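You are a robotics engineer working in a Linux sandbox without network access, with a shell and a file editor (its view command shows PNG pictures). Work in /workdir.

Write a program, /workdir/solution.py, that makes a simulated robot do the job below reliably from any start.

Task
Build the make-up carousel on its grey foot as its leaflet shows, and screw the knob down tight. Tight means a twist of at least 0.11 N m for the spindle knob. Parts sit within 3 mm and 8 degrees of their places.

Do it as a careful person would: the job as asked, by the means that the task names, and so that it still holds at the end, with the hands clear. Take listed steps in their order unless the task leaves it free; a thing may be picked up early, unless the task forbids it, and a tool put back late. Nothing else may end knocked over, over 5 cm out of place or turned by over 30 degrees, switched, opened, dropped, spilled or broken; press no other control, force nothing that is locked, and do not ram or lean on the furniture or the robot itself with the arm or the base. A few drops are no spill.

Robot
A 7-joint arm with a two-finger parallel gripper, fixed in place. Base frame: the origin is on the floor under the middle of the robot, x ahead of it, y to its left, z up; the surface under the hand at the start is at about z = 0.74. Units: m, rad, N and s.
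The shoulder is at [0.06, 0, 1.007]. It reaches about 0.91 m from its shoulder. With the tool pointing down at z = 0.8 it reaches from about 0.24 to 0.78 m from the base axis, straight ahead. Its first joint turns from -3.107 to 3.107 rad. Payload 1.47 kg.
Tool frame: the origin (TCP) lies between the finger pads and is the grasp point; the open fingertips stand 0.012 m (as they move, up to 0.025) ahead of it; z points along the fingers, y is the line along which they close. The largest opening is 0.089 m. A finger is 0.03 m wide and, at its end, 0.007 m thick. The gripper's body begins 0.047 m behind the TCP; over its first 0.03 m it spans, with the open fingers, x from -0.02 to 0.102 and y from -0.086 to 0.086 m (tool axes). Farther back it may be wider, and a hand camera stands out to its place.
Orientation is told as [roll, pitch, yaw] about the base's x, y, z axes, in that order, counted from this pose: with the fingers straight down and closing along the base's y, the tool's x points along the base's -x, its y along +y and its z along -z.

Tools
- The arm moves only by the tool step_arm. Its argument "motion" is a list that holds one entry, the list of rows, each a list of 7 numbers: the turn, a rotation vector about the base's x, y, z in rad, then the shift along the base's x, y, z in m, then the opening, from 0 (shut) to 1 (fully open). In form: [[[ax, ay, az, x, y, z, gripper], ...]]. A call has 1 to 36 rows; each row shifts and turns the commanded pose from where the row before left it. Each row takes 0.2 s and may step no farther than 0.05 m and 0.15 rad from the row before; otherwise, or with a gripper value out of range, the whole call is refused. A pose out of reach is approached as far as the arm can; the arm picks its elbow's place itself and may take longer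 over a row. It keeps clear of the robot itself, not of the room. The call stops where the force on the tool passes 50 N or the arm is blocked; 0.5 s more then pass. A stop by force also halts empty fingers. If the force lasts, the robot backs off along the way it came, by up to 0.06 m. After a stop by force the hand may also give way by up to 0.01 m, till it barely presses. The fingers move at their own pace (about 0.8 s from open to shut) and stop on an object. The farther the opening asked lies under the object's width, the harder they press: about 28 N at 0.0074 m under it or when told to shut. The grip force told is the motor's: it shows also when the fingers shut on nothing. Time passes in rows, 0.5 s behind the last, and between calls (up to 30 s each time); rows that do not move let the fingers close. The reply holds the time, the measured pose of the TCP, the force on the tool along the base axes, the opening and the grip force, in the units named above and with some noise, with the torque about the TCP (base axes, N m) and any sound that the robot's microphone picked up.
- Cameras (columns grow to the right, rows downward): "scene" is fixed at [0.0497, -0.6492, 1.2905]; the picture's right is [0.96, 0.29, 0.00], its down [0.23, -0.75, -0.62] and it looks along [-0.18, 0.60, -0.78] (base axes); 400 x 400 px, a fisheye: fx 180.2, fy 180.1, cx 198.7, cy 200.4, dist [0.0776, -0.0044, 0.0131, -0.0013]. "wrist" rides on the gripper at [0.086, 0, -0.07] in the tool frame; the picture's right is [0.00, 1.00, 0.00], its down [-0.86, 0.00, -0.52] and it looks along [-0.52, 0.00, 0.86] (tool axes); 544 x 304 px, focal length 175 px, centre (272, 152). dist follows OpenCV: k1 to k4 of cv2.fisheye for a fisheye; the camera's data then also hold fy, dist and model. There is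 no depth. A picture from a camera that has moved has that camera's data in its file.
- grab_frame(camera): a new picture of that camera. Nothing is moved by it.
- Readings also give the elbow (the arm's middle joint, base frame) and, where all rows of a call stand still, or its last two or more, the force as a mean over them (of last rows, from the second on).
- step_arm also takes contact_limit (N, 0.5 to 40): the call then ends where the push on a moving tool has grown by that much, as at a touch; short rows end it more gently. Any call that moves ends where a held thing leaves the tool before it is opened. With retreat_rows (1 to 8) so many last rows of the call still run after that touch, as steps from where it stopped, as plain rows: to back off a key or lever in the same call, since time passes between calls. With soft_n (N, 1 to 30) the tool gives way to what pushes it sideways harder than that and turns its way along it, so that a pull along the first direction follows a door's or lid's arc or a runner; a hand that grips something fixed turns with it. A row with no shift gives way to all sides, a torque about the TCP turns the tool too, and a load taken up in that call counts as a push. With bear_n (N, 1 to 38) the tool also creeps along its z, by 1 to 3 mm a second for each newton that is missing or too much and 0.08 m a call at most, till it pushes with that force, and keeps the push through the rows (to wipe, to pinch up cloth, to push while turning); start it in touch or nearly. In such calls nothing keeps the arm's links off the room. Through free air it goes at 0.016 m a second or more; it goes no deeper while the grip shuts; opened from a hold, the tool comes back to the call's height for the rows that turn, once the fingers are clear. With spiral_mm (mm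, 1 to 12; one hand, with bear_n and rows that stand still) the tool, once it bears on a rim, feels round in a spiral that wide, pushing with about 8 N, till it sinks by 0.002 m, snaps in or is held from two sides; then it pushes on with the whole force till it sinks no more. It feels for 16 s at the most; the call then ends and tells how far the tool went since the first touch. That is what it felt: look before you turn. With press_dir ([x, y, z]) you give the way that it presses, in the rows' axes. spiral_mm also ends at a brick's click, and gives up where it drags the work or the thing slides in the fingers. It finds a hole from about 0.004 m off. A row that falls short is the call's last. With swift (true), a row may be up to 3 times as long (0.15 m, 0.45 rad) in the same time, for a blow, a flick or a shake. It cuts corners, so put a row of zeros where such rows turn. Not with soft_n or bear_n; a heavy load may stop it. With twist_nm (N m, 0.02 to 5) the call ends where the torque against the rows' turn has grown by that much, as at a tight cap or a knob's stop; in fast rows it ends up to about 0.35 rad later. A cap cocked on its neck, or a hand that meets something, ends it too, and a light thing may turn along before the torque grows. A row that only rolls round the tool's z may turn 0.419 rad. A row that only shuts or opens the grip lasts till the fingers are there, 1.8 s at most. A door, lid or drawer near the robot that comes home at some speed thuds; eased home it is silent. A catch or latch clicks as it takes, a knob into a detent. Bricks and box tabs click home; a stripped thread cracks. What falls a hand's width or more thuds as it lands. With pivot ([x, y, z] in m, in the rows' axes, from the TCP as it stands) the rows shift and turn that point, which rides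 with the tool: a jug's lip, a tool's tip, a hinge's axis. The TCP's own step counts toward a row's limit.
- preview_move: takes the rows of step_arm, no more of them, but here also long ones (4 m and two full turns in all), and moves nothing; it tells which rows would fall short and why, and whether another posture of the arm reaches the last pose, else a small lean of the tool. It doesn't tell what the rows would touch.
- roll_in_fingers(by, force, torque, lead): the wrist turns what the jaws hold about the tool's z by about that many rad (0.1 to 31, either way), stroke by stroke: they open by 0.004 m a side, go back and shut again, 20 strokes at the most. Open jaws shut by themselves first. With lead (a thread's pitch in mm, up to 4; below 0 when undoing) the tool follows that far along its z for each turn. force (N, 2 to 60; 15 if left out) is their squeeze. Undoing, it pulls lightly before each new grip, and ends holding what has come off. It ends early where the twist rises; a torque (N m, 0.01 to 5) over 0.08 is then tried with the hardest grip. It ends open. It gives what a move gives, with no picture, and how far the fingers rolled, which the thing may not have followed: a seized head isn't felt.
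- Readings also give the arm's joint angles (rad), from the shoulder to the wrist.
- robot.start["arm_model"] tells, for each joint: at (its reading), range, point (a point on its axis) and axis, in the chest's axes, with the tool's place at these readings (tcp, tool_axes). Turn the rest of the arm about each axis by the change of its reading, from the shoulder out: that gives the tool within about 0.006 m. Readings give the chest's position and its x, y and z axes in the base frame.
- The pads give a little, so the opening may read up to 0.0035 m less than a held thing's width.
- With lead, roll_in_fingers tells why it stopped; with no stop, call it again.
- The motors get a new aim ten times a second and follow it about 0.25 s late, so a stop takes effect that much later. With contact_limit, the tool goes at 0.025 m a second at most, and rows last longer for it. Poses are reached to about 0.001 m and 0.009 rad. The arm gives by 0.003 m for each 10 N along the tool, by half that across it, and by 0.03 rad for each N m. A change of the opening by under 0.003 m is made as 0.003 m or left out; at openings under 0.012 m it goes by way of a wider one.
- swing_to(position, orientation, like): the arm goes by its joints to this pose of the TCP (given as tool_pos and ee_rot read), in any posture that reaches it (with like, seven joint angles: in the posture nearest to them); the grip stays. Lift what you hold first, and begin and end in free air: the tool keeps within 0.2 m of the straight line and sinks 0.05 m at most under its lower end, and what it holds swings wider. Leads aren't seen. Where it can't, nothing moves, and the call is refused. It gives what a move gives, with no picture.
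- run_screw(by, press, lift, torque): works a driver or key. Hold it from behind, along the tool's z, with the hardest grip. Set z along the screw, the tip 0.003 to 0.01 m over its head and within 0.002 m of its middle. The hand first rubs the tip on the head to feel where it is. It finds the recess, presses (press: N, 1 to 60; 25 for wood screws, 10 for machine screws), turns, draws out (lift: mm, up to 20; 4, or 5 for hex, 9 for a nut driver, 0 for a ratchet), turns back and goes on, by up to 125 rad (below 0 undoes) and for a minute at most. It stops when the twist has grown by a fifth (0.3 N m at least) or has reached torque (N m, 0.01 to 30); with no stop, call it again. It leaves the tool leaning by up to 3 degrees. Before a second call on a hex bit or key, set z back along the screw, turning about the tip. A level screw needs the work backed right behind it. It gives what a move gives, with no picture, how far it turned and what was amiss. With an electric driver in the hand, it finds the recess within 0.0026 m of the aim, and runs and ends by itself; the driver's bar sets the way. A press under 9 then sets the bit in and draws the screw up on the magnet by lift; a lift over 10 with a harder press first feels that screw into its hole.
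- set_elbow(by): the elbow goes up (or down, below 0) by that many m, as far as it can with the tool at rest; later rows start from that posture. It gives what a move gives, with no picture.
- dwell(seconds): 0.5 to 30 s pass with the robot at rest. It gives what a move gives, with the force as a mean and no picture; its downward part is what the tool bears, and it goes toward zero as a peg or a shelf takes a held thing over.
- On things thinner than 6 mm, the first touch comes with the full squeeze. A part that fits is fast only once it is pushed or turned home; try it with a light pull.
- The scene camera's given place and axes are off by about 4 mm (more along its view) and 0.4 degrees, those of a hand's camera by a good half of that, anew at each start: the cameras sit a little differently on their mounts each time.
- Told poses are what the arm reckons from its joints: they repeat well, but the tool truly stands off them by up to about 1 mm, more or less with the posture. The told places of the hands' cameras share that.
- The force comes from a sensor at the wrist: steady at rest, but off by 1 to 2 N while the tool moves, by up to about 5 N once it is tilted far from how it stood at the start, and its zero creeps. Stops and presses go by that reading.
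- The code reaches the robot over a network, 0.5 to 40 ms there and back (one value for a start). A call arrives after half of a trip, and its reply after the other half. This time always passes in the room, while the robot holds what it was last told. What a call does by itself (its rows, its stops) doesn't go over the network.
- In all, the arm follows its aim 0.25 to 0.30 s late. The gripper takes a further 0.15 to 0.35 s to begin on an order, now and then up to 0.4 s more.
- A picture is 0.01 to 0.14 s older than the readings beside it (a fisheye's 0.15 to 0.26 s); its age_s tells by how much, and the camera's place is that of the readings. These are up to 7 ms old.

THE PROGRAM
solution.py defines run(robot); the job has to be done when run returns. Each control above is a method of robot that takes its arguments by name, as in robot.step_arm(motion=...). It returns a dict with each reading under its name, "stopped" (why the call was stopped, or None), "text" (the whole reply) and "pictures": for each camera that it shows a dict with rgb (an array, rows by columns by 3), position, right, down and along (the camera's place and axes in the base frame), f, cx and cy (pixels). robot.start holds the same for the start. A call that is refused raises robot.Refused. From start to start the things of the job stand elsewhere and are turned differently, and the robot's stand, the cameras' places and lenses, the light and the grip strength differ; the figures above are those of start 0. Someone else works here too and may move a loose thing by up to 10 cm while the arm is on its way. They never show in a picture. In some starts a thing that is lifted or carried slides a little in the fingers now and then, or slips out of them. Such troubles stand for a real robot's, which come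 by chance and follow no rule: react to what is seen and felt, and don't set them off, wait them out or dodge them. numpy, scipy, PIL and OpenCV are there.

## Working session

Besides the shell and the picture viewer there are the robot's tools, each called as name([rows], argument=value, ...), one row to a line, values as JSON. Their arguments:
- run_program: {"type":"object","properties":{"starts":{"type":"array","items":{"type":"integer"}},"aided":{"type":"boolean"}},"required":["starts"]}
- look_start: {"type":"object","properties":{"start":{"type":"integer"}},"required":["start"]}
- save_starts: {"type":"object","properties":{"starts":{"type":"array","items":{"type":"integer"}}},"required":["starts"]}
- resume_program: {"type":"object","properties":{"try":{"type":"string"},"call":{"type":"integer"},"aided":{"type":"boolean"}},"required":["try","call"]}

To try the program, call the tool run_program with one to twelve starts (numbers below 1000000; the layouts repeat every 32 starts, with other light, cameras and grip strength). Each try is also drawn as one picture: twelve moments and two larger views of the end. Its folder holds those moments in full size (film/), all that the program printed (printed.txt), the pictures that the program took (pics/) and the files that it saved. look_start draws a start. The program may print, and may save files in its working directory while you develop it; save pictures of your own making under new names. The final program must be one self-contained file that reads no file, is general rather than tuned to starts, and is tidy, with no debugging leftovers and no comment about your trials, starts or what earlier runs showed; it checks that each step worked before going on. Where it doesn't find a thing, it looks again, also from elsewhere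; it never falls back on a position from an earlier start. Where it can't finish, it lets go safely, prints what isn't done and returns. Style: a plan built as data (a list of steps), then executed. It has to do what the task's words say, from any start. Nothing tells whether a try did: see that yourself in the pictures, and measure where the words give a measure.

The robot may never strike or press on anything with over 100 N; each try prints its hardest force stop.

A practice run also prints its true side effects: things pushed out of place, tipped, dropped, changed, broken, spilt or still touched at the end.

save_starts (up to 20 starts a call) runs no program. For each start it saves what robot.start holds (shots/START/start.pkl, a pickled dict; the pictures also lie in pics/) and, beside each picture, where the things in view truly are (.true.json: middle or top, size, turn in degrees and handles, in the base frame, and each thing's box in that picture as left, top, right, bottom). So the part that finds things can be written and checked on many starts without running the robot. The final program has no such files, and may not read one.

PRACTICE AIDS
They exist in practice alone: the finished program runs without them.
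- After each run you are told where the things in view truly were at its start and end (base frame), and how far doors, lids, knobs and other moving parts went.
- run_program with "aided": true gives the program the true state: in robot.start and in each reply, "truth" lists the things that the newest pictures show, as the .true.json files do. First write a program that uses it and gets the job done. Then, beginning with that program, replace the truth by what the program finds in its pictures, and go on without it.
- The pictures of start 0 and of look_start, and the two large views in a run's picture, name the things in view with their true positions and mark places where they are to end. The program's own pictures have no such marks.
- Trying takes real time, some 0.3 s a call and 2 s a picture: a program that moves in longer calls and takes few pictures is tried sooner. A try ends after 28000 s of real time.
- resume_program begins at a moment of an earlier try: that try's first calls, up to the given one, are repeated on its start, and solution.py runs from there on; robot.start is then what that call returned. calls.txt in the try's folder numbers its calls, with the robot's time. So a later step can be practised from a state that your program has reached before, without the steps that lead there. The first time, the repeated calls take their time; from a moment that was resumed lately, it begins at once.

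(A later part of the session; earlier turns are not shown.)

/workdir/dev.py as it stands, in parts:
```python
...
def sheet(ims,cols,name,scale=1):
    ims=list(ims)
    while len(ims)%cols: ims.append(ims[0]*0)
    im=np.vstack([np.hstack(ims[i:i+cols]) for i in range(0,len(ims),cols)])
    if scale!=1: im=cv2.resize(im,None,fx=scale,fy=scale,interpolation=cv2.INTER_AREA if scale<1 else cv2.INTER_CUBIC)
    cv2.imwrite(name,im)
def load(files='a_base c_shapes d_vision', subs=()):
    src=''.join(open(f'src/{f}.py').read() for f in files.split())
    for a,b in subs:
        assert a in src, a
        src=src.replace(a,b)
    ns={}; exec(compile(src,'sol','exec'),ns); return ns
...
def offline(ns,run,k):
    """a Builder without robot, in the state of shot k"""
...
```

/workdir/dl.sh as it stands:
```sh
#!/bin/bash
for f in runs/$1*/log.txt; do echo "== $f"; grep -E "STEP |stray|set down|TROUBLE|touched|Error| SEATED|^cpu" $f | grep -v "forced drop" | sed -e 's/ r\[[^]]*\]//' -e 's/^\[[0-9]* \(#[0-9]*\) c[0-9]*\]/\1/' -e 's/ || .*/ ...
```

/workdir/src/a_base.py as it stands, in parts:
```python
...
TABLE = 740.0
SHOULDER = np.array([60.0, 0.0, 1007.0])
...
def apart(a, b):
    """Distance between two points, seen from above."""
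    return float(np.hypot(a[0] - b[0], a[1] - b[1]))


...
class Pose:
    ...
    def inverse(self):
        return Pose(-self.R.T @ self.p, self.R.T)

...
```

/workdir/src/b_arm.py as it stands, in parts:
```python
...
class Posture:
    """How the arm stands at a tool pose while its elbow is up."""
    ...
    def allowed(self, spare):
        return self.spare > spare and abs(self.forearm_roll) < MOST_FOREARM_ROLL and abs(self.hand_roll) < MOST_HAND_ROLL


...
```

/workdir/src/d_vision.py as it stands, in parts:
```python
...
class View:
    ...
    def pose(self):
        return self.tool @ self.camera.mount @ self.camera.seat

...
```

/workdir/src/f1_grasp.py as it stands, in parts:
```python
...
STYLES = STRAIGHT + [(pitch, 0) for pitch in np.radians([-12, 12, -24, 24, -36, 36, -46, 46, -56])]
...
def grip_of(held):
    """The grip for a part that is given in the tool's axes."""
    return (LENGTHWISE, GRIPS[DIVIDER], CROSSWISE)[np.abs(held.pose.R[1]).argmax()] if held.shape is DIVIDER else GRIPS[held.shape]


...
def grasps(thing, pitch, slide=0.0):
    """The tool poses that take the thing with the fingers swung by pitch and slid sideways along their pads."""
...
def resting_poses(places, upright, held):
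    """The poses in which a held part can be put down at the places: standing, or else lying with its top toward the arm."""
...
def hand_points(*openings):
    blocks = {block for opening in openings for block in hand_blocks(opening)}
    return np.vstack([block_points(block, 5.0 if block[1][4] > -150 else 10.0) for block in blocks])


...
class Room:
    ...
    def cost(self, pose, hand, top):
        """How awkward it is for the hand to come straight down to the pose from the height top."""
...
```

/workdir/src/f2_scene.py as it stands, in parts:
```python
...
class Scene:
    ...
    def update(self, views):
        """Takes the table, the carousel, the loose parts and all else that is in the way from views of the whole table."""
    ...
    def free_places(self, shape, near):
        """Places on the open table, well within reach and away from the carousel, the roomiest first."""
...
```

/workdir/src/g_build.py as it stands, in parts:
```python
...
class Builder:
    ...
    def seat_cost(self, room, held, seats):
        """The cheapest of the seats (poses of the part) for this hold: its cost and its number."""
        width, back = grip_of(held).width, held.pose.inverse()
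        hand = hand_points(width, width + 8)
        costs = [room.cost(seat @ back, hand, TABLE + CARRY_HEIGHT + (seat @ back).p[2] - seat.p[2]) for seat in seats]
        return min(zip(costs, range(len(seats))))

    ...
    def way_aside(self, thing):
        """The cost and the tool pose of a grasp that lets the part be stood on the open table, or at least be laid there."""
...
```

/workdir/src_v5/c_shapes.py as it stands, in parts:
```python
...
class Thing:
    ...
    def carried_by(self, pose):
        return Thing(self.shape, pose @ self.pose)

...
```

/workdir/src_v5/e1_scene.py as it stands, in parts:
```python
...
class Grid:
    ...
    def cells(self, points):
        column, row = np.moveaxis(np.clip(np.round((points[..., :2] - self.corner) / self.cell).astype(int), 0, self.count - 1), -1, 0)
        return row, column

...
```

```bash
cd /workdir && ./dl.sh 041
```

```text
== runs/041_start1/log.txt
#1 STEP find the parts
#24 TROUBLE the foot is not where it was
#49 STEP ball 1 into its seat
#51 STEP dropped at [ 522. -303. 861.] from axis 171
#58 stray ball [ 528.77 -300.24 754. ] 0.47 | err [ 1.8 -0.2 -3. ] mytilt 0 yaw 0 tilt 111
#79 STEP ball 3 into its seat
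#81 STEP dropped at [526. -96. 915.] from axis 50
#111 STEP ball 6 into its seat
#114 set down divider [ 404. -504. 740.]
#114 TROUBLE the ball may have shifted
#120 stray ball [ 528.77 -300.24 756. ] 0.85 | err [ -2.2 -125.2 4. ] mytilt 0 yaw 0 tilt 36
#139 SEATED ball 3 | err [47.5 -2.1 -0. ] mytilt 0 yaw 0 tilt 36
#151 STEP divider 1 into its groove
#154 STEP dropped at [ 550. -260. 879.] from axis 125
#161 stray divider [ 761.79 -334.93 945.36] 0.16 | err [221. -40. 149.3] mytilt 108 yaw 38 tilt 0
#164 stray divider [ 546.84 -267.78 755.54] 0.45 | err [-0.2 -0.8 -1.5] mytilt 0 yaw 0 tilt 0
#178 set down divider [ 360. -402. 740.]
#181 TROUBLE the divider cannot be put in as it is held
#181 set down divider [ 304. -498. 740.]
#198 STEP divider 2 into its groove
#201 STEP dropped at [ 403. -376. 828.] from axis 286
#222 stray divider [ 389.54 -380.36 740. ] 0.41 | err [-0.5 -0.4 0. ] mytilt 0 yaw -0 tilt 1
#224 stray divider [ 724.81 -342.09 892.63] 0.19 | err [ 148.6 -211. 80.6] mytilt 109 yaw 119 tilt 0
#227 stray divider [ 652.95 -537.29 809.25] 0.11 | err [277.6 -27.6 45. ] mytilt 79 yaw -39 tilt 0
#233 STEP divider 3 into its groove
#236 STEP dropped at [ 531. -232. 880.] from axis 101
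#243 stray divider [ 536.84 -273.1 761.57] 0.48 | err [-0.1 -0.7 -0.1] mytilt 109 yaw -0 tilt 109
#254 TROUBLE the divider is out of the hand's reach
#260 stray divider [ 537.03 -272.94 761.66] 0.48 | err [ 0.1 -0.6 -0.1] mytilt 109 yaw -0 tilt 109
#271 TROUBLE the divider is out of the hand's reach
#277 stray divider [ 536.92 -273.02 761.41] 0.50 | err [-0.1 -0.6 -0.3] mytilt 109 yaw -0 tilt 109
#288 TROUBLE the divider is out of the hand's reach
#294 stray divider [ 537. -273.1 761.54] 0.49 | err [ 0. -0.7 -0.2] mytilt 109 yaw -0 tilt 109
#305 TROUBLE the divider is out of the hand's reach
#311 stray divider [ 536.97 -272.83 761.55] 0.49 | err [-0. -0.4 -0.2] mytilt 109 yaw -0 tilt 109
#322 TROUBLE the divider is out of the hand's reach
#322 STEP FAILED
#322 STEP divider 4 into its groove
#325 STEP dropped at [ 391. -421. 828.] from axis 330
#332 stray divider [ 375.7 -461.93 742.36] 0.63 | err [ 0.4 -0.4 0.2] mytilt 90 yaw -0 tilt 90
#346 set down divider [ 378. -464. 740.]
#352 STEP deck onto the column
#355 STEP dropped at [ 571. 27. 1099.] from axis 163
#362 stray deck [574.22 29.54 740. ] 0.66 | err [ 0.2 -0.5 0. ] mytilt 0 yaw -0 tilt 0
#379 STEP collar over the spindle
#382 STEP dropped at [ 392. -105. 872.] from axis 167
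#389 stray collar [384.1 -97.12 740. ] 0.62 | err [ 0.1 -1.1 0. ] mytilt 0 yaw 0 tilt 0
#406 STEP knob onto the spindle
#409 STEP dropped at [ 400. -209. 861.] from axis 173
#416 stray knob [ 548.88 -259.46 764.69] 0.11 | err [150.1 -47.9 7.7] mytilt 107 yaw 0 tilt 0
#419 stray knob [ 383.22 -207.16 742.54] 0.34 | err [-0.2 -0.4 2.4] mytilt 18 yaw 0 tilt 0
#422 stray knob [ 562.1 -224.85 762.15] 0.05 | err [173.8 -27.2 4.3] mytilt 111 yaw 0 tilt 0
#436 set down knob [ 370. -414. 740.]
#455 STEP cup 3 into its hole
#458 STEP dropped at [ 501. -242. 930.] from axis 121
#465 stray cup [ 430.44 -170.57 758.99] 0.66 | err [ 0.6 -0.5 1.1] mytilt 90 yaw 0 tilt 90
#476 TROUBLE the cup is out of the hand's reach
#482 stray cup [ 430.35 -170.74 759.23] 0.62 | err [ 0.5 -0.8 1.2] mytilt 90 yaw 0 tilt 90
#493 TROUBLE the cup is out of the hand's reach
#499 stray cup [ 430.25 -170.51 758.6 ] 0.64 | err [ 0.5 -0.7 0.9] mytilt 89 yaw 0 tilt 90
#510 TROUBLE the cup is out of the hand's reach
#516 stray cup [ 430.17 -170.82 759.12] 0.64 | err [ 0.4 -0.9 1.1] mytilt 90 yaw 0 tilt 90
#527 TROUBLE the cup is out of the hand's reach
#533 stray cup [ 429.8 -171.02 759.21] 0.65 | err [ 0.1 -1.4 1.2] mytilt 90 yaw 0 tilt 90
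#544 TROUBLE the cup is out of the hand's reach
#544 STEP FAILED
#544 STEP cup 4 into its hole
#547 STEP dropped at [ 343. -545. 835.] from axis 462
#554 stray cup [ 330.4 -576.42 758.86] 0.63 | err [-0.6 -0.2 0.9] mytilt 90 yaw 0 tilt 90
#568 set down cup [ 300. -592. 740.]
cpu 467
== runs/041_start22/log.txt
#15 STEP make room round the foot
#18 set down column [646. 350. 740.]
#21 set down collar [-50. 494. 740.]
#21 STEP ball 1 into its seat
#22 TROUBLE the dish is not where it was
#48 STEP ball 4 into its seat
#50 STEP dropped at [255. 475. 938.] from axis 39
#57 stray ball [275.88 463.94 752. ] 0.51 | err [-2.1 -3.1 0. ] mytilt 0 yaw 0 tilt 20
#70 set down ball [-42. 424. 740.]
#80 STEP ball 6 into its seat
#82 touched 11.57 [-2.1 0.1 -1.6]
#82 TROUBLE the ball is in the way of the fingers
#88 stray ball [501.71 364.07 748. ] 0.83 | err [-0.3 1.1 0. ] mytilt 0 yaw 0 tilt 16
#101 touched 3.67 [-0.6 0.1 1.1]
#107 SEATED ball 3 | err [ 0.1 1.5 -0. ] mytilt 0 yaw 0 tilt 58
#107 STEP dish over the spindle
#110 TROUBLE stopped in row 5: the held thing left the tool; the commanded pose is now the measured one
#117 stray dish [ 82.08 363.4 740. ] 0.66 | err [0.1 0.4 0. ] mytilt 0 yaw 0 tilt 0
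#134 STEP column over the spindle
#137 STEP dropped at [451. 463. 896.] from axis 234
#144 stray column [426.45 397.58 759.99] 0.64 | err [-0.1 0.3 0.2] mytilt 90 yaw -1 tilt 90
#155 TROUBLE the column is out of the hand's reach
#161 stray column [511.64 398.94 760.51] 0.58 | err [-5.9 0.3 0.2] mytilt 90 yaw -1 tilt 90
#172 TROUBLE the column is out of the hand's reach
#178 stray column [426.49 397.71 759.99] 0.60 | err [-0. 0.5 0.1] mytilt 90 yaw -1 tilt 90
#189 TROUBLE the column is out of the hand's reach
#195 stray column [426.4 397.55 759.99] 0.61 | err [-0.1 0.3 0.2] mytilt 90 yaw -1 tilt 90
#206 TROUBLE the column is out of the hand's reach
#212 stray column [426.37 397.69 759.99] 0.60 | err [-0.1 0.4 0.2] mytilt 90 yaw -1 tilt 90
#223 TROUBLE the column is out of the hand's reach
#223 STEP FAILED
cpu 86
== runs/041_start6/log.txt
#15 STEP ball 1 into its seat
#17 STEP dropped at [497. 230. 849.] from axis 95
#24 stray ball [500.67 217.35 740. ] 0.75 | err [-49.3 -41.7 0. ] mytilt 0 yaw 0 tilt 0
#50 STEP ball 4 into its seat
#58 SEATED ball 3 | err [-1.3 -1.3 -0. ] mytilt 0 yaw 0 tilt 55
#63 STEP ball 6 into its seat
#65 STEP dropped at [616. 10. 838.] from axis 345
#72 stray ball [615.96 12.06 740. ] 0.79 | err [1. 2.1 0. ] mytilt 0 yaw 0 tilt 4
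#88 STEP dish over the spindle
#91 STEP dropped at [402. 340. 941.] from axis 54
#98 stray dish [362.35 365.36 757.36] 0.65 | err [-0.2 0.4 -0.9] mytilt 12 yaw 0 tilt 12
#112 set down dish [720. -86. 740.]
#124 STEP divider 1 into its groove
#127 STEP dropped at [538. 318. 880.] from axis 91
#134 stray divider [577.86 357.42 742.29] 0.52 | err [-0.4 -0.1 0.2] mytilt 90 yaw -0 tilt 90
#148 set down divider [723.76 -83.76 742.07]
#148 TROUBLE the divider is only half turned over
#154 stray divider [723.32 -83.17 742.45] 0.61 | err [-0.4 -0.2 0.4] mytilt 90 yaw 0 tilt 90
#171 STEP divider 2 into its groove
#174 STEP dropped at [508. 298. 972.] from axis 62
#195 stray divider [469.88 302.7 773.36] 0.61 | err [ 0.2 0.8 -0.4] mytilt 89 yaw -0 tilt 90
#195 TROUBLE the divider is out of the hand's reach
#215 stray divider [488.08 305.07 778.17] 0.10 | err [ 7.4 20.8 4.6] mytilt 89 yaw 38 tilt 90
#218 stray divider [894. 180.13 779.78] 0.06 | err [174.1 0.7 5.3] mytilt 89 yaw 79 tilt 0
#221 stray divider [463.62 601.18 786.77] 0.27 | err [ 32.5 238. -23.7] mytilt 106 yaw 162 tilt 0
#230 TROUBLE the divider is not in its seat
#250 stray divider [885.73 171.35 791.06] 0.06 | err [214.8 263.1 63.4] mytilt 61 yaw -128 tilt 90
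#253 stray divider [470.93 619.47 780.67] 0.20 | err [ 24.2 236.1 -16.5] mytilt 81 yaw -34 tilt 0
#256 stray divider [500.85 650.57 875.03] 0.28 | err [ 69.9 284.1 65.3] mytilt 105 yaw -18 tilt 0
#259 set down divider [723.75 -85.85 742.03]
#259 TROUBLE the divider is only half turned over
#265 stray divider [723.67 -85.03 742.07] 0.61 | err [-0.1 0.6 0.1] mytilt 90 yaw 0 tilt 90
#282 stray divider [922.34 225.3 793.3 ] 0.05 | err [213.7 281.4 47.4] mytilt 97 yaw -114 tilt 90
#285 stray divider [463.83 602.75 784.37] 0.28 | err [ 33.4 236.6 -23.5] mytilt 101 yaw -19 tilt 0
#288 stray divider [501.86 648.19 878.25] 0.16 | err [ 68.9 302.5 63.3] mytilt 116 yaw -29 tilt 0
#291 set down divider [723.75 -85.85 742.01]
#291 TROUBLE the divider is only half turned over
#297 stray divider [723.36 -85.59 742.23] 0.59 | err [-0.4 0.3 0.2] mytilt 90 yaw 1 tilt 90
#314 stray divider [920.28 180.01 796.28] 0.10 | err [204.9 280.7 63.9] mytilt 71 yaw -40 tilt 90
#317 stray divider [528.75 634.59 853.38] 0.24 | err [ 80.3 289.6 77.6] mytilt 29 yaw -92 tilt 0
#320 stray divider [465.73 599.89 803.51] 0.20 | err [ 34.6 239.5 -11.1] mytilt 115 yaw -20 tilt 0
#323 set down divider [723.75 -85.85 742. ]
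#323 TROUBLE the divider is only half turned over
#323 STEP FAILED
#323 STEP divider 3 into its groove
#323 TROUBLE no divider is to be seen
#334 TROUBLE no divider is to be seen
#345 TROUBLE no divider is to be seen
#356 TROUBLE no divider is to be seen
#367 TROUBLE no divider is to be seen
#378 TROUBLE no divider is to be seen
#378 STEP FAILED
#378 STEP divider 4 into its groove
#378 TROUBLE no divider is to be seen
#389 TROUBLE no divider is to be seen
#400 TROUBLE no divider is to be seen
#411 TROUBLE no divider is to be seen
#422 TROUBLE no divider is to be seen
#433 TROUBLE no divider is to be seen
#433 STEP FAILED
#439 STEP collar over the spindle
#442 STEP dropped at [551. 266. 929.] from axis 113
#449 stray collar [511.92 288.55 808.57] 0.17 | err [-11.3 31.2 66. ] mytilt 61 yaw 0 tilt 0
#452 stray collar [523.07 253.35 740. ] 0.51 | err [0.1 0.4 0. ] mytilt 0 yaw 0 tilt 0
#463 TROUBLE the collar is out of the hand's reach
#469 stray collar [482.95 313.37 753.45] 0.03 | err [-37.9 57.7 12.1] mytilt 43 yaw 0 tilt 0
#480 TROUBLE the collar is out of the hand's reach
#486 stray collar [485.91 311.73 761.87] 0.10 | err [-38.3 54.3 18.9] mytilt 67 yaw 0 tilt 0
#497 TROUBLE the collar is out of the hand's reach
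#503 stray collar [486.61 314.62 751.89] 0.00 | err [-37.6 58.1 10.3] mytilt 48 yaw 0 tilt 0
#514 TROUBLE the collar is out of the hand's reach
#520 stray collar [486.43 312.15 763.43] 0.05 | err [-36.4 55.1 21.4] mytilt 54 yaw 0 tilt 0
#531 TROUBLE the collar is out of the hand's reach
#531 STEP FAILED
#544 STEP cup 2 into its hole
#547 STEP dropped at [553. 72. 817.] from axis 261
#554 stray cup [552.69 72.01 740. ] 0.69 | err [-0.3 0. 0.5] mytilt 0 yaw 0 tilt 0
#577 STEP cup 4 into its hole
#586 TROUBLE the cup is not in its seat
#592 stray cup [487.35 335.66 853.02] 0.67 | err [-0.3 0.4 -0.3] mytilt 16 yaw 0 tilt 15
#606 set down cup [396. 514. 740.]
cpu 579
== runs/041_start9/log.txt
#15 STEP ball 1 into its seat
#23 SEATED ball 3 | err [ 0.4 -0.7 -0. ] mytilt 0 yaw 0 tilt 7
#38 STEP ball 5 into its seat
#40 STEP dropped at [292. 485. 899.] from axis 69
#47 stray ball [313.59 486.38 740. ] 0.72 | err [-0.4 1.4 0. ] mytilt 0 yaw 0 tilt 6
#68 STEP dish over the spindle
#71 STEP dropped at [177. 496. 942.] from axis 56
#78 stray dish [139.31 464.52 755.85] 0.65 | err [ 0.1 -0.2 -0.4] mytilt 11 yaw 0 tilt 11
#92 set down dish [ 18. 372. 740.]
#98 STEP column over the spindle
#101 STEP dropped at [370. 513. 905.] from axis 139
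#108 stray column [411.08 503.57 751.16] 0.66 | err [-0.1 -0.3 -0.1] mytilt 34 yaw 0 tilt 34
#122 set down column [452. 458. 740.]
#140 STEP divider 3 into its groove
#143 STEP dropped at [344. 554. 899.] from axis 120
#150 stray divider [367.72 552.98 742.06] 0.57 | err [-0.2 -0.4 0.1] mytilt 90 yaw -0 tilt 90
#164 set down divider [ 29.82 413.92 742.01]
#164 TROUBLE the divider is only half turned over
#170 stray divider [ 29.94 414.28 742.09] 0.59 | err [ 0. -0.6 0.1] mytilt 90 yaw 0 tilt 90
#187 STEP divider 4 into its groove
#190 set down divider [ 29.82 413.92 742.11]
#190 TROUBLE the divider is only half turned over
#196 stray divider [ 29.93 413.58 742.09] 0.58 | err [ 0.1 -0.3 0.1] mytilt 90 yaw 0 tilt 90
#210 set down divider [ 29.82 413.92 742.09]
#210 TROUBLE the divider is only half turned over
#216 stray divider [ 29.43 413.69 742.14] 0.59 | err [-0.4 -0.2 0.2] mytilt 90 yaw 0 tilt 90
#230 STEP dropped at [ 32. 386. 779.] from axis 235
#237 stray divider [ 28.06 413.68 742.18] 0.59 | err [-0.1 -0.2 0.2] mytilt 90 yaw -0 tilt 90
#251 set down divider [ -5.76 406.57 742. ]
#251 TROUBLE the divider is only half turned over
#257 stray divider [ -5.72 405.93 742.53] 0.63 | err [ 0. -0.7 0.3] mytilt 90 yaw 0 tilt 90
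#271 set down divider [ -5.76 406.57 742.02]
#271 TROUBLE the divider is only half turned over
#277 stray divider [ -5.79 406.94 742.41] 0.63 | err [-0. -0.6 0.2] mytilt 90 yaw 0 tilt 90
#291 set down divider [ -5.76 406.57 742.01]
#291 TROUBLE the divider is only half turned over
#291 STEP FAILED
#297 STEP collar over the spindle
#300 STEP dropped at [534. 424. 840.] from axis 317
#307 stray collar [557. 385.65 740. ] 0.62
#324 STEP knob onto the spindle
#327 STEP dropped at [202. 470. 937.] from axis 52
#334 stray knob [151.69 391.69 767.06] 0.51 | err [-0.1 -0.3 0.6] mytilt 179 yaw 0 tilt 180
#345 TROUBLE the knob is out of the hand's reach
#351 stray knob [151.81 391.7 767.05] 0.53 | err [-0. -0.2 0.6] mytilt 179 yaw 0 tilt 180
#362 TROUBLE the knob is out of the hand's reach
#368 stray knob [151.92 391.68 767. ] 0.55 | err [-0. -0.2 0.5] mytilt 179 yaw 0 tilt 180
#379 TROUBLE the knob is out of the hand's reach
#385 stray knob [151.75 391.91 767.03] 0.55 | err [-0.1 -0.1 0.5] mytilt 179 yaw 0 tilt 180
#396 TROUBLE the knob is out of the hand's reach
#402 stray knob [145.01 404.06 750.94] 0.30 | err [-0.8 0.7 1.6] mytilt 74 yaw 0 tilt 180
#416 set down knob [ 24. 514. 740.]
#426 TROUBLE the knob does not go in
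#426 STEP FAILED
cpu 366
```

```bash
cd /workdir
cat > t36.py <<'E'
import dev,numpy as np,cv2,sys,time
ns=dev.load(dev.ALL); globals().update({k:v for k,v in ns.items() if not k.startswith('__')})
np.set_printoptions(suppress=True,precision=0,linewidth=200)
ims=[]
for a in sys.argv[1:]:
    run,k=a.split(':'); b,S=dev.offline(ns,run,int(k)); s=b.scene; t=([x for x in s.loose if x.pose.tilt>0.02] or s.loose)[-1]
    room=s.room(t); print(a,t.shape.name,t.middle,'tilt %.0f'%np.degrees(t.pose.tilt),'axis %.0f r %.0f'%(apart(t.middle,s.carousel.p),apart(t.middle,SHOULDER)),'way %.1f'%b.way_aside(t)[0])
    out=[]
    for pitch,slide in STYLES:
        for tool in grasps(t,pitch,slide):
            held=t.carried_by(tool.inverse()); g=grip_of(held); H=hand_points(g.width,g.width+g.play); P=tool(H)
            pen=room.widened[0][room.grid.cells(P)]-(P[:,2]-TABLE); i=pen.argmax()
            places=list(islice(s.free_places(t.shape,t.pose.p),2))
            out.append((room.cost(tool,H,max(tool.p[2]+130,940)),(pen>0).sum(),round(np.degrees(pitch)),slide,g.width,Posture(tool).allowed(0),H[i],pen[i],[round(b.seat_cost(s.room(),held,resting_poses(places,u,held))[0],1) for u in (1,0)]))
    for o in sorted(out,key=lambda o:o[:2])[:5]: print('   cost %.1f n %d pitch %d slide %d w %.0f ok %d at %s pen %.0f rest %s'%(*o[:8],' '.join(map(str,o[8]))))
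    c=room.grid.cells(t.middle); R=75; m=np.maximum(room.widened[2][c[0]-R:c[0]+R,c[1]-R:c[1]+R],0); im=cv2.applyColorMap(np.uint8(np.clip(np.sqrt(m)*20,0,255)),cv2.COLORMAP_JET)
    r,cc=room.grid.cells(t.points); im[r-c[0]+R,cc-c[1]+R]=255; ims.append(cv2.resize(im[::-1],None,fx=2.4,fy=2.4,interpolation=0))
dev.sheet(ims,4,'v/a.png')
E
python t36.py 041_start1:253 041_start1:475 041_start22:154 041_start6:195 041_start6:462 041_start6:288 041_start9:207 041_start9:344
```

```text
041_start1:253 divider [ 537. -245.  752.] tilt 109 axis 112 r 536 way inf
   cost 3.2 n 0 pitch 36 slide 0 w 72 ok 1 at [ 15. -43.  18.] pen -4 rest inf inf
   cost 3.2 n 0 pitch 24 slide 0 w 72 ok 1 at [ 15. -43.  18.] pen -4 rest inf inf
   cost 3.4 n 0 pitch -24 slide 0 w 72 ok 1 at [-15.  43.  18.] pen -4 rest inf inf
   cost 3.5 n 0 pitch -36 slide 0 w 72 ok 1 at [-15.  43.  18.] pen -4 rest inf inf
   cost 3.5 n 0 pitch -46 slide 0 w 72 ok 1 at [-15.  43.  18.] pen -4 rest inf inf
041_start1:475 cup [ 451. -161.  759.] tilt 90 axis 110 r 422 way inf
   cost inf n 30 pitch -46 slide 0 w 38 ok 1 at [15. 22. 24.] pen 48 rest inf 1.1
   cost inf n 30 pitch -46 slide 0 w 38 ok 0 at [15. 26. 24.] pen 41 rest inf 1.1
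   cost inf n 30 pitch 46 slide 0 w 38 ok 0 at [-15. -26.  24.] pen 41 rest inf 0.0
   cost inf n 30 pitch 46 slide 0 w 38 ok 1 at [-15. -22.  24.] pen 48 rest inf 0.0
   cost inf n 31 pitch -56 slide 0 w 38 ok 0 at [ 5. 26. 24.] pen 40 rest inf 1.0
041_start22:154 column [472. 398. 760.] tilt 90 axis 270 r 573 way inf
   cost inf n 4 pitch -24 slide 0 w 39 ok 0 at [-15.  36.  21.] pen 1 rest inf 0.0
   cost inf n 4 pitch 24 slide 0 w 39 ok 0 at [ 15. -36.  21.] pen 1 rest inf 0.3
   cost inf n 4 pitch -36 slide 0 w 39 ok 0 at [-15.  36.  21.] pen 1 rest 0.0 1.2
   cost inf n 4 pitch 36 slide 0 w 39 ok 0 at [ 15. -36.  21.] pen 1 rest 0.3 1.1
   cost inf n 6 pitch -12 slide 0 w 39 ok 1 at [  8.  50. -25.] pen 1 rest inf 0.0
041_start6:195 divider [694. -79. 742.] tilt 90 axis 462 r 639 way 3.0
   cost 0.1 n 0 pitch 0 slide 9 w 72 ok 1 at [15. 43. 18.] pen -0 rest inf 0.0
   cost 0.1 n 0 pitch 0 slide 0 w 72 ok 1 at [15. 43. 18.] pen -0 rest inf 0.0
   cost 0.1 n 0 pitch 0 slide -9 w 72 ok 1 at [15. 43. 18.] pen -0 rest inf 0.0
   cost 0.1 n 0 pitch -12 slide 0 w 72 ok 1 at [-15.  43.  18.] pen -0 rest inf 0.0
   cost 0.1 n 0 pitch -24 slide 0 w 72 ok 1 at [-15.  43.  18.] pen -0 rest inf 0.1
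041_start6:462 collar [523. 253. 745.] tilt 0 axis 95 r 528 way inf
   cost inf n 38 pitch -56 slide 0 w 28 ok 1 at [ 0. 14. 25.] pen 37 rest 0.3 inf
   cost inf n 41 pitch -56 slide 0 w 28 ok 1 at [  0. -21.  25.] pen 37 rest 0.3 inf
   cost inf n 48 pitch -46 slide 0 w 28 ok 1 at [  0. -17.  25.] pen 39 rest 0.3 inf
   cost inf n 53 pitch -56 slide 0 w 28 ok 0 at [15. 29. 24.] pen 105 rest 0.3 inf
   cost inf n 56 pitch -46 slide 0 w 28 ok 1 at [ 0. 14. 25.] pen 39 rest 0.3 inf
041_start6:288 divider [694. -81. 742.] tilt 90 axis 464 r 639 way 2.9
   cost 0.0 n 0 pitch 0 slide 9 w 72 ok 1 at [15. 43. 18.] pen -1 rest inf 0.0
   cost 0.0 n 0 pitch 0 slide 0 w 72 ok 1 at [15. 43. 18.] pen -1 rest inf 0.0
   cost 0.0 n 0 pitch 0 slide -9 w 72 ok 1 at [15. 43. 18.] pen -1 rest inf 0.0
   cost 0.0 n 0 pitch -12 slide 0 w 72 ok 1 at [-15.  43.  18.] pen -1 rest inf 0.0
   cost 0.0 n 0 pitch -24 slide 0 w 72 ok 1 at [-15.  43.  18.] pen -1 rest inf 0.1
041_start9:207 divider [ 32. 384. 742.] tilt 90 axis 237 r 385 way 3.2
   cost 0.0 n 0 pitch 24 slide 0 w 72 ok 1 at [15. 43. 18.] pen -1 rest inf 0.0
   cost 0.0 n 0 pitch 12 slide 0 w 72 ok 1 at [15. 43. 18.] pen -1 rest inf 0.0
   cost 0.0 n 0 pitch 0 slide 9 w 72 ok 1 at [15. 43. 18.] pen -1 rest inf 0.0
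   cost 0.0 n 0 pitch 0 slide 0 w 72 ok 1 at [15. 43. 18.] pen -1 rest inf 0.0
   cost 0.0 n 0 pitch 0 slide -9 w 72 ok 1 at [15. 43. 18.] pen -1 rest inf 0.0
041_start9:344 knob [152. 392. 754.] tilt 179 axis 144 r 402 way inf
   cost 0.2 n 0 pitch 12 slide 0 w 30 ok 1 at [15. 15. 25.] pen -1 rest inf inf
   cost 0.3 n 0 pitch 12 slide 0 w 30 ok 1 at [15. 22. 25.] pen -1 rest inf inf
   cost 0.3 n 0 pitch 0 slide 9 w 30 ok 1 at [-15.  15.  25.] pen -1 rest inf inf
   cost 0.4 n 0 pitch -24 slide 0 w 30 ok 1 at [-15.  22.  25.] pen -1 rest inf inf
   cost 0.4 n 0 pitch 12 slide 0 w 30 ok 1 at [15. 22. 25.] pen -1 rest inf infsol:1550: RuntimeWarning: invalid value encountered in arccos
```

View /workdir/v/a.png

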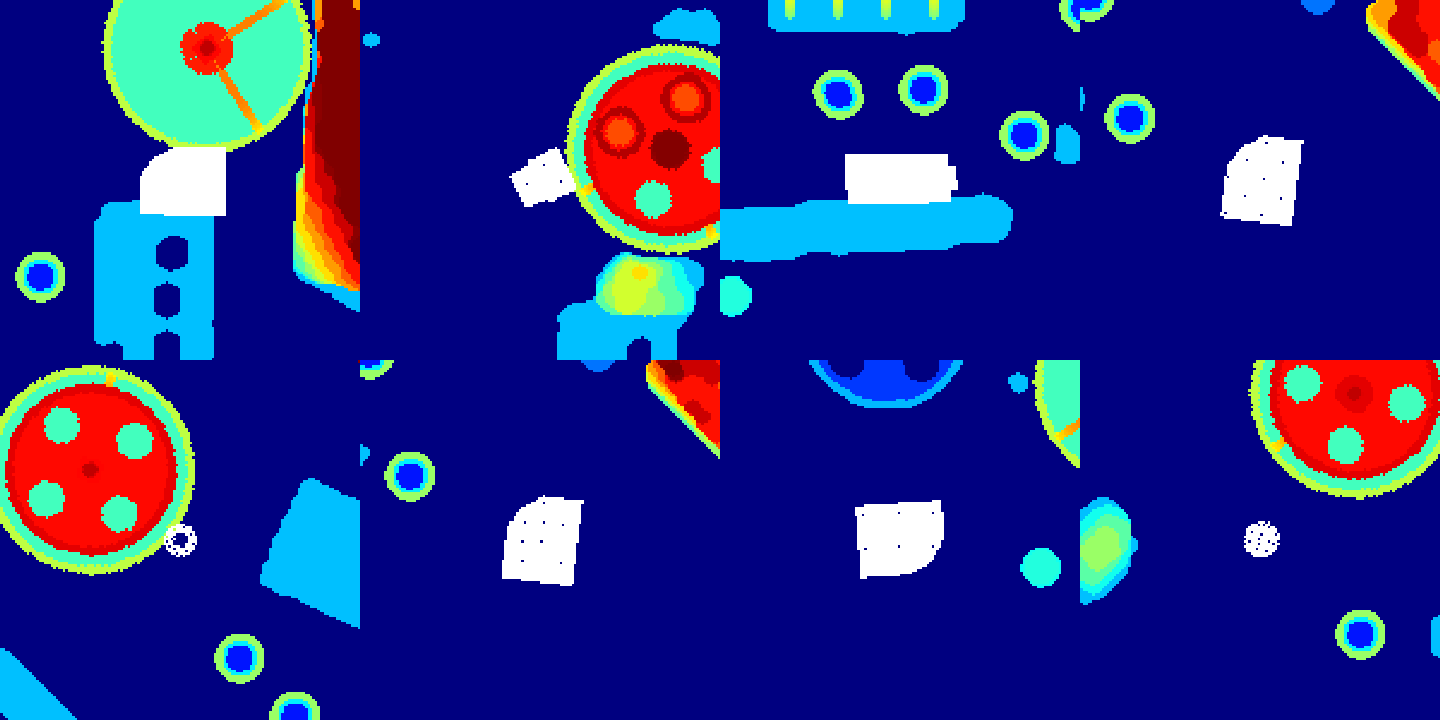

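```bash
cd /workdir && ls && wc -l src/* && cat build.sh && cat src/a_base.py src/b_arm.py
```

```text
build.sh
data
dev.py
dl.sh
e0.pkl
e1.py
e2.py
e3.py
ed.py
exp
geo.py
geo2.py
lib0.py
mk.sh
pics
runs
shots
show.py
solution.py
src
src_v1
src_v2
src_v3
src_v4
src_v5
start0
summ.py
t1.py
t10.py
t11.py
t12.py
t13.py
t14.py
t15.py
t16.py
t17.py
t18.py
t19.py
t2.py
t20.py
t21.py
t22.py
t23.py
t24.py
t25.py
t26.py
t27.py
t28.py
t29.py
t3.py
t30.py
t31.py
t32.py
t33.py
t34.py
t35.py
t36.py
t4.py
t5.py
t6.py
t7.py
t8.py
t9.py
v
   121 src/a_base.py
   140 src/b_arm.py
   181 src/c_shapes.py
   311 src/d_vision.py
   116 src/e1_scene.py
    92 src/e2_locate.py
   129 src/f1_grasp.py
   234 src/f2_scene.py
   598 src/g_build.py
    78 src/z_debug.py
  2000 total
#!/bin/bash
# ./build.sh [final | exp FILE]
cd /workdir
cat src/[a-y]*.py > solution.py
[ "$1" = final ] || cat src/z_debug.py >> solution.py
[ "$1" = exp ] && cat exp/resume.py $2 >> solution.py
python -c "import solution"
from contextlib import suppress
from dataclasses import dataclass
from functools import lru_cache, partial
from itertools import islice
from typing import Callable, NamedTuple

import cv2
import numpy as np
from scipy import ndimage
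from scipy.spatial.transform import Rotation

# Lengths are in millimetres and angles in radians, except in the calls to the robot.
TABLE = 740.0
SHOULDER = np.array([60.0, 0.0, 1007.0])
UP = np.array([0.0, 0.0, 1.0])
FINGERS_DOWN = np.diag([-1.0, 1.0, -1.0])
FULL_OPENING = 89.0


class Trouble(Exception):
    """A step did not go as planned."""


def wrap(angle, period=2 * np.pi):
    return (angle + period / 2) % period - period / 2


def unit(vector):
    return vector / np.linalg.norm(vector, axis=-1, keepdims=True)


def turn(vector):
    return Rotation.from_rotvec(vector).as_matrix()


def turn_vector(matrix):
    return Rotation.from_matrix(matrix).as_rotvec()


def spin(angle):
    c, s = np.cos(angle), np.sin(angle)
    return np.array([[c, -s, 0.0], [s, c, 0.0], [0.0, 0.0, 1.0]])


def toward(angle):
    return np.array([np.cos(angle), np.sin(angle), 0.0])


def bearing(vector):
    return float(np.arctan2(vector[1], vector[0]))


def apart(a, b):
    """Distance between two points, seen from above."""
    return float(np.hypot(a[0] - b[0], a[1] - b[1]))


def azimuth(point):
    return bearing(np.asarray(point)[:2] - SHOULDER[:2])


def swing_between(a, b):
    """The rotation vector that takes the direction a onto b by the shortest way."""
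    axis = np.cross(a, b)
    size = np.linalg.norm(axis)
    return axis * (np.arctan2(size, a @ b) / size if size > 1e-9 else 0.0)


class Pose:
    """A place p and axes R; poses are chained with @ and applied to points by calling them."""

    def __init__(self, p=(0, 0, 0), R=None):
        self.p = np.array(p, float)
        self.R = np.eye(3) if R is None else np.array(R, float)

    def __matmul__(self, other):
        return Pose(self.p + self.R @ other.p, self.R @ other.R)

    def __call__(self, points):
        return np.asarray(points, float) @ self.R.T + self.p

    def inverse(self):
        return Pose(-self.R.T @ self.p, self.R.T)

    def shifted(self, by):
        return Pose(self.p + by, self.R)

    def raised(self, by):
        return self.shifted(by * UP)

    def between(self, other, share):
        return Pose(self.p + share * (other.p - self.p), turn(share * turn_vector(other.R @ self.R.T)) @ self.R)

    def at_height(self, z):
        return Pose([self.p[0], self.p[1], z], self.R)

    @property
    def yaw(self):
        return bearing(self.R[:, 0])

    @property
    def tilt(self):
        return float(np.arccos(np.clip(self.R[2, 2], -1, 1)))


def standing(place, yaw=0.0, z=TABLE):
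    return Pose([place[0], place[1], z], spin(yaw))


def hand_axes(heading, pitch=0.0, roll=0.0):
    """Tool axes with the camera looking along heading; pitch swings the fingertips that way."""
    return spin(heading) @ turn([0, -pitch, 0]) @ turn([roll, 0, 0]) @ FINGERS_DOWN


def heading_and_lean(R):
    lean = swing_between(-UP, R[:, 2])
    return bearing(-(turn(-lean) @ R)[:, 0]), lean


def tool_pose(reply):
    return Pose(1000 * np.array(reply["tool_pos"]), Rotation.from_euler("xyz", reply["ee_rot"]).as_matrix() @ FINGERS_DOWN)


# ---------------------------------------------------------------- the arm

ROW_SHIFT, ROW_TURN, MOST_ROWS = 45.0, 0.14, 36
UPPER_ARM, FOREARM, FOREARM_KINK, WRIST_OFFSET, HAND_LENGTH = 297.7, 351.2, 0.222, 76.0, 247.0
ARM_REACH, ARM_FOLDED, MOST_FOREARM_ROLL, MOST_HAND_ROLL = 640.0, 100.0, 1.9, 2.95


class Posture:
    """How the arm stands at a tool pose while its elbow is up."""

    def __init__(self, pose):
        along = pose.R[:, 2]
        back = pose.p - HAND_LENGTH * along
        forearm = toward(azimuth(back))
        for _ in range(3):
            self.wrist = back - WRIST_OFFSET * unit(forearm - (forearm @ along) * along)
            distance, side = np.linalg.norm(self.wrist - SHOULDER), azimuth(self.wrist)
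            bend = np.arccos(min(1.0, (FOREARM ** 2 + distance ** 2 - UPPER_ARM ** 2) / (2 * FOREARM * distance)))
            dip = bend + FOREARM_KINK - np.arcsin((self.wrist - SHOULDER)[2] / distance)
            forearm = np.cos(dip) * toward(side) - np.sin(dip) * UP
        across = toward(side + np.pi / 2)
        self.forearm_roll = np.arctan2(along @ across, along @ (-np.sin(dip) * toward(side) - np.cos(dip) * UP))
        self.hand_roll = -bearing(forearm @ pose.R)
        self.spare = min(ARM_REACH - distance, (self.wrist - SHOULDER) @ toward(azimuth(pose.p)) - ARM_FOLDED)

    def allowed(self, spare):
        return self.spare > spare and abs(self.forearm_roll) < MOST_FOREARM_ROLL and abs(self.hand_roll) < MOST_HAND_ROLL


def line(start, goal, stride=ROW_SHIFT):
    """Poses on the straight way from start to goal, one for each row."""
    angle = np.linalg.norm(turn_vector(goal.R @ start.R.T))
    count = int(max(1, np.ceil(np.linalg.norm(goal.p - start.p) / stride), np.ceil(angle / ROW_TURN)))
    return [start.between(goal, (k + 1) / count) for k in range(count)]


def twist(pose, hand_roll=None):
    """The camera's heading against the arm's, from about 0 to 2 pi; the last joint's range ends at both."""
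    by_joint = np.pi - (Posture(pose).hand_roll if hand_roll is None else hand_roll)
    return by_joint + wrap(heading_and_lean(pose.R)[0] - azimuth(pose.p) - by_joint)


def polar(radius, side, z, R):
    return Pose(SHOULDER * [1, 1, 0] + radius * toward(side) + z * UP, R)


def arc(start, goal, first_twist):
    """Poses on a way round the shoulder on which the last joint stays within its range."""
    first, last = [np.r_[apart(pose.p, SHOULDER), azimuth(pose.p), pose.p[2], angle, spin(-azimuth(pose.p)) @ heading_and_lean(pose.R)[1]]
                   for pose, angle in ((start, first_twist), (goal, twist(goal)))]
    poses = [start]
    count = int(1 + max(abs(last - first) / [40, 40 / max(first[0], last[0]), 40, 0.12, 0.12, 0.12, 0.12]))
    for k in range(count):
        radius, side, z, angle, *lean = first + (k + 1) / count * (last - first)
        poses += line(poses[-1], polar(radius, side, z, turn(spin(side) @ lean) @ hand_axes(side + angle)))
    return poses[1:]


def is_passable(way):
    """Whether the arm can follow the poses without a joint coming to its end."""
    postures = [Posture(pose) for pose in way]
    return (all(posture.spare > -6 and abs(posture.forearm_roll) < MOST_FOREARM_ROLL + 0.2 for posture in postures[1:-1])
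            and np.abs(np.diff([posture.hand_roll for posture in postures[2:]])).max(initial=0) < np.pi)


class Arm:
    """Moves the tool and keeps track of its commanded pose (aim) and its measured pose."""

    def __init__(self, robot):
        self.robot = robot
        self.note(robot.start)
        self.aim, self.jaws = self.pose, FULL_OPENING

    def note(self, reply):
        self.reply = reply
        self.pose = tool_pose(reply)
        self.force = np.array(reply.get("mean force", reply["wrist_force"]))
        self.opening = 1000 * reply["opening"]

    @property
    def twist(self):
        return twist(self.aim, self.reply["joint angles"][6])

    def rows(self, poses):
        return [[[*map(float, turn_vector(b.R @ a.R.T)), *map(float, (b.p - a.p) / 1000), self.jaws / FULL_OPENING]
                 for a, b in zip([self.aim, *poses], poses)]]

    def follow(self, poses, **options):
        """Goes through the poses, one a row; tells whether the last one was reached."""
        for first in range(0, len(poses), MOST_ROWS):
            part = poses[first:first + MOST_ROWS]
            self.note(self.robot.step_arm(motion=self.rows(part), **options))
            if "on the row's line" in self.reply["text"]:
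                way = part[-1].p - self.aim.p
                self.aim = self.aim.between(part[-1], np.clip((self.pose.p - self.aim.p) @ way / max(way @ way, 1e-9), 0, 1))
                return False
            if self.reply["stopped"] or "out of reach" in self.reply["text"]:
                self.aim = self.pose
                return False
            self.aim = part[-1]
        return True

    def swing(self, goal):
        """Goes by the joints to the goal, with the elbow up; tells whether the robot agreed to."""
        posture = Posture(goal)
        like = [azimuth(posture.wrist), 0.0, 0.0, 1.9, posture.forearm_roll, 1.2, posture.hand_roll]
        angles = Rotation.from_matrix(goal.R @ FINGERS_DOWN).as_euler("xyz")
        try:
            self.note(self.robot.swing_to(position=(goal.p / 1000).tolist(), orientation=angles.tolist(), like=list(map(float, like))))
        except self.robot.Refused:
            return False
        self.aim = self.pose
        return not self.reply["stopped"]

    def straighten(self):
        """Brings the elbow back up where it has drifted aside; for free air only."""
        if abs(self.reply["joint angles"][2]) > 0.45:
            self.swing(self.aim)

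    def go(self, poses):
        """A move through free air; what the arm then reads corrects the aim a little."""
        if not self.follow(poses + poses[-1:] * 2):
            raise Trouble(self.reply["stopped"] or "a pose was out of reach")
        self.aim = self.aim.between(self.pose, 0.4)

    def go_straight(self, goal, stride=ROW_SHIFT):
        self.go(line(self.aim, goal, stride))

    def feel(self, goal, limit, stride=2.0):
        """A slow, straight move that ends at a touch; tells whether the goal was reached."""
        return self.follow(line(self.aim, goal, stride), contact_limit=limit)

    def rest(self):
        self.follow([self.aim] * 3)

    def set_jaws(self, opening):
        self.jaws = float(opening)
        self.rest()
```

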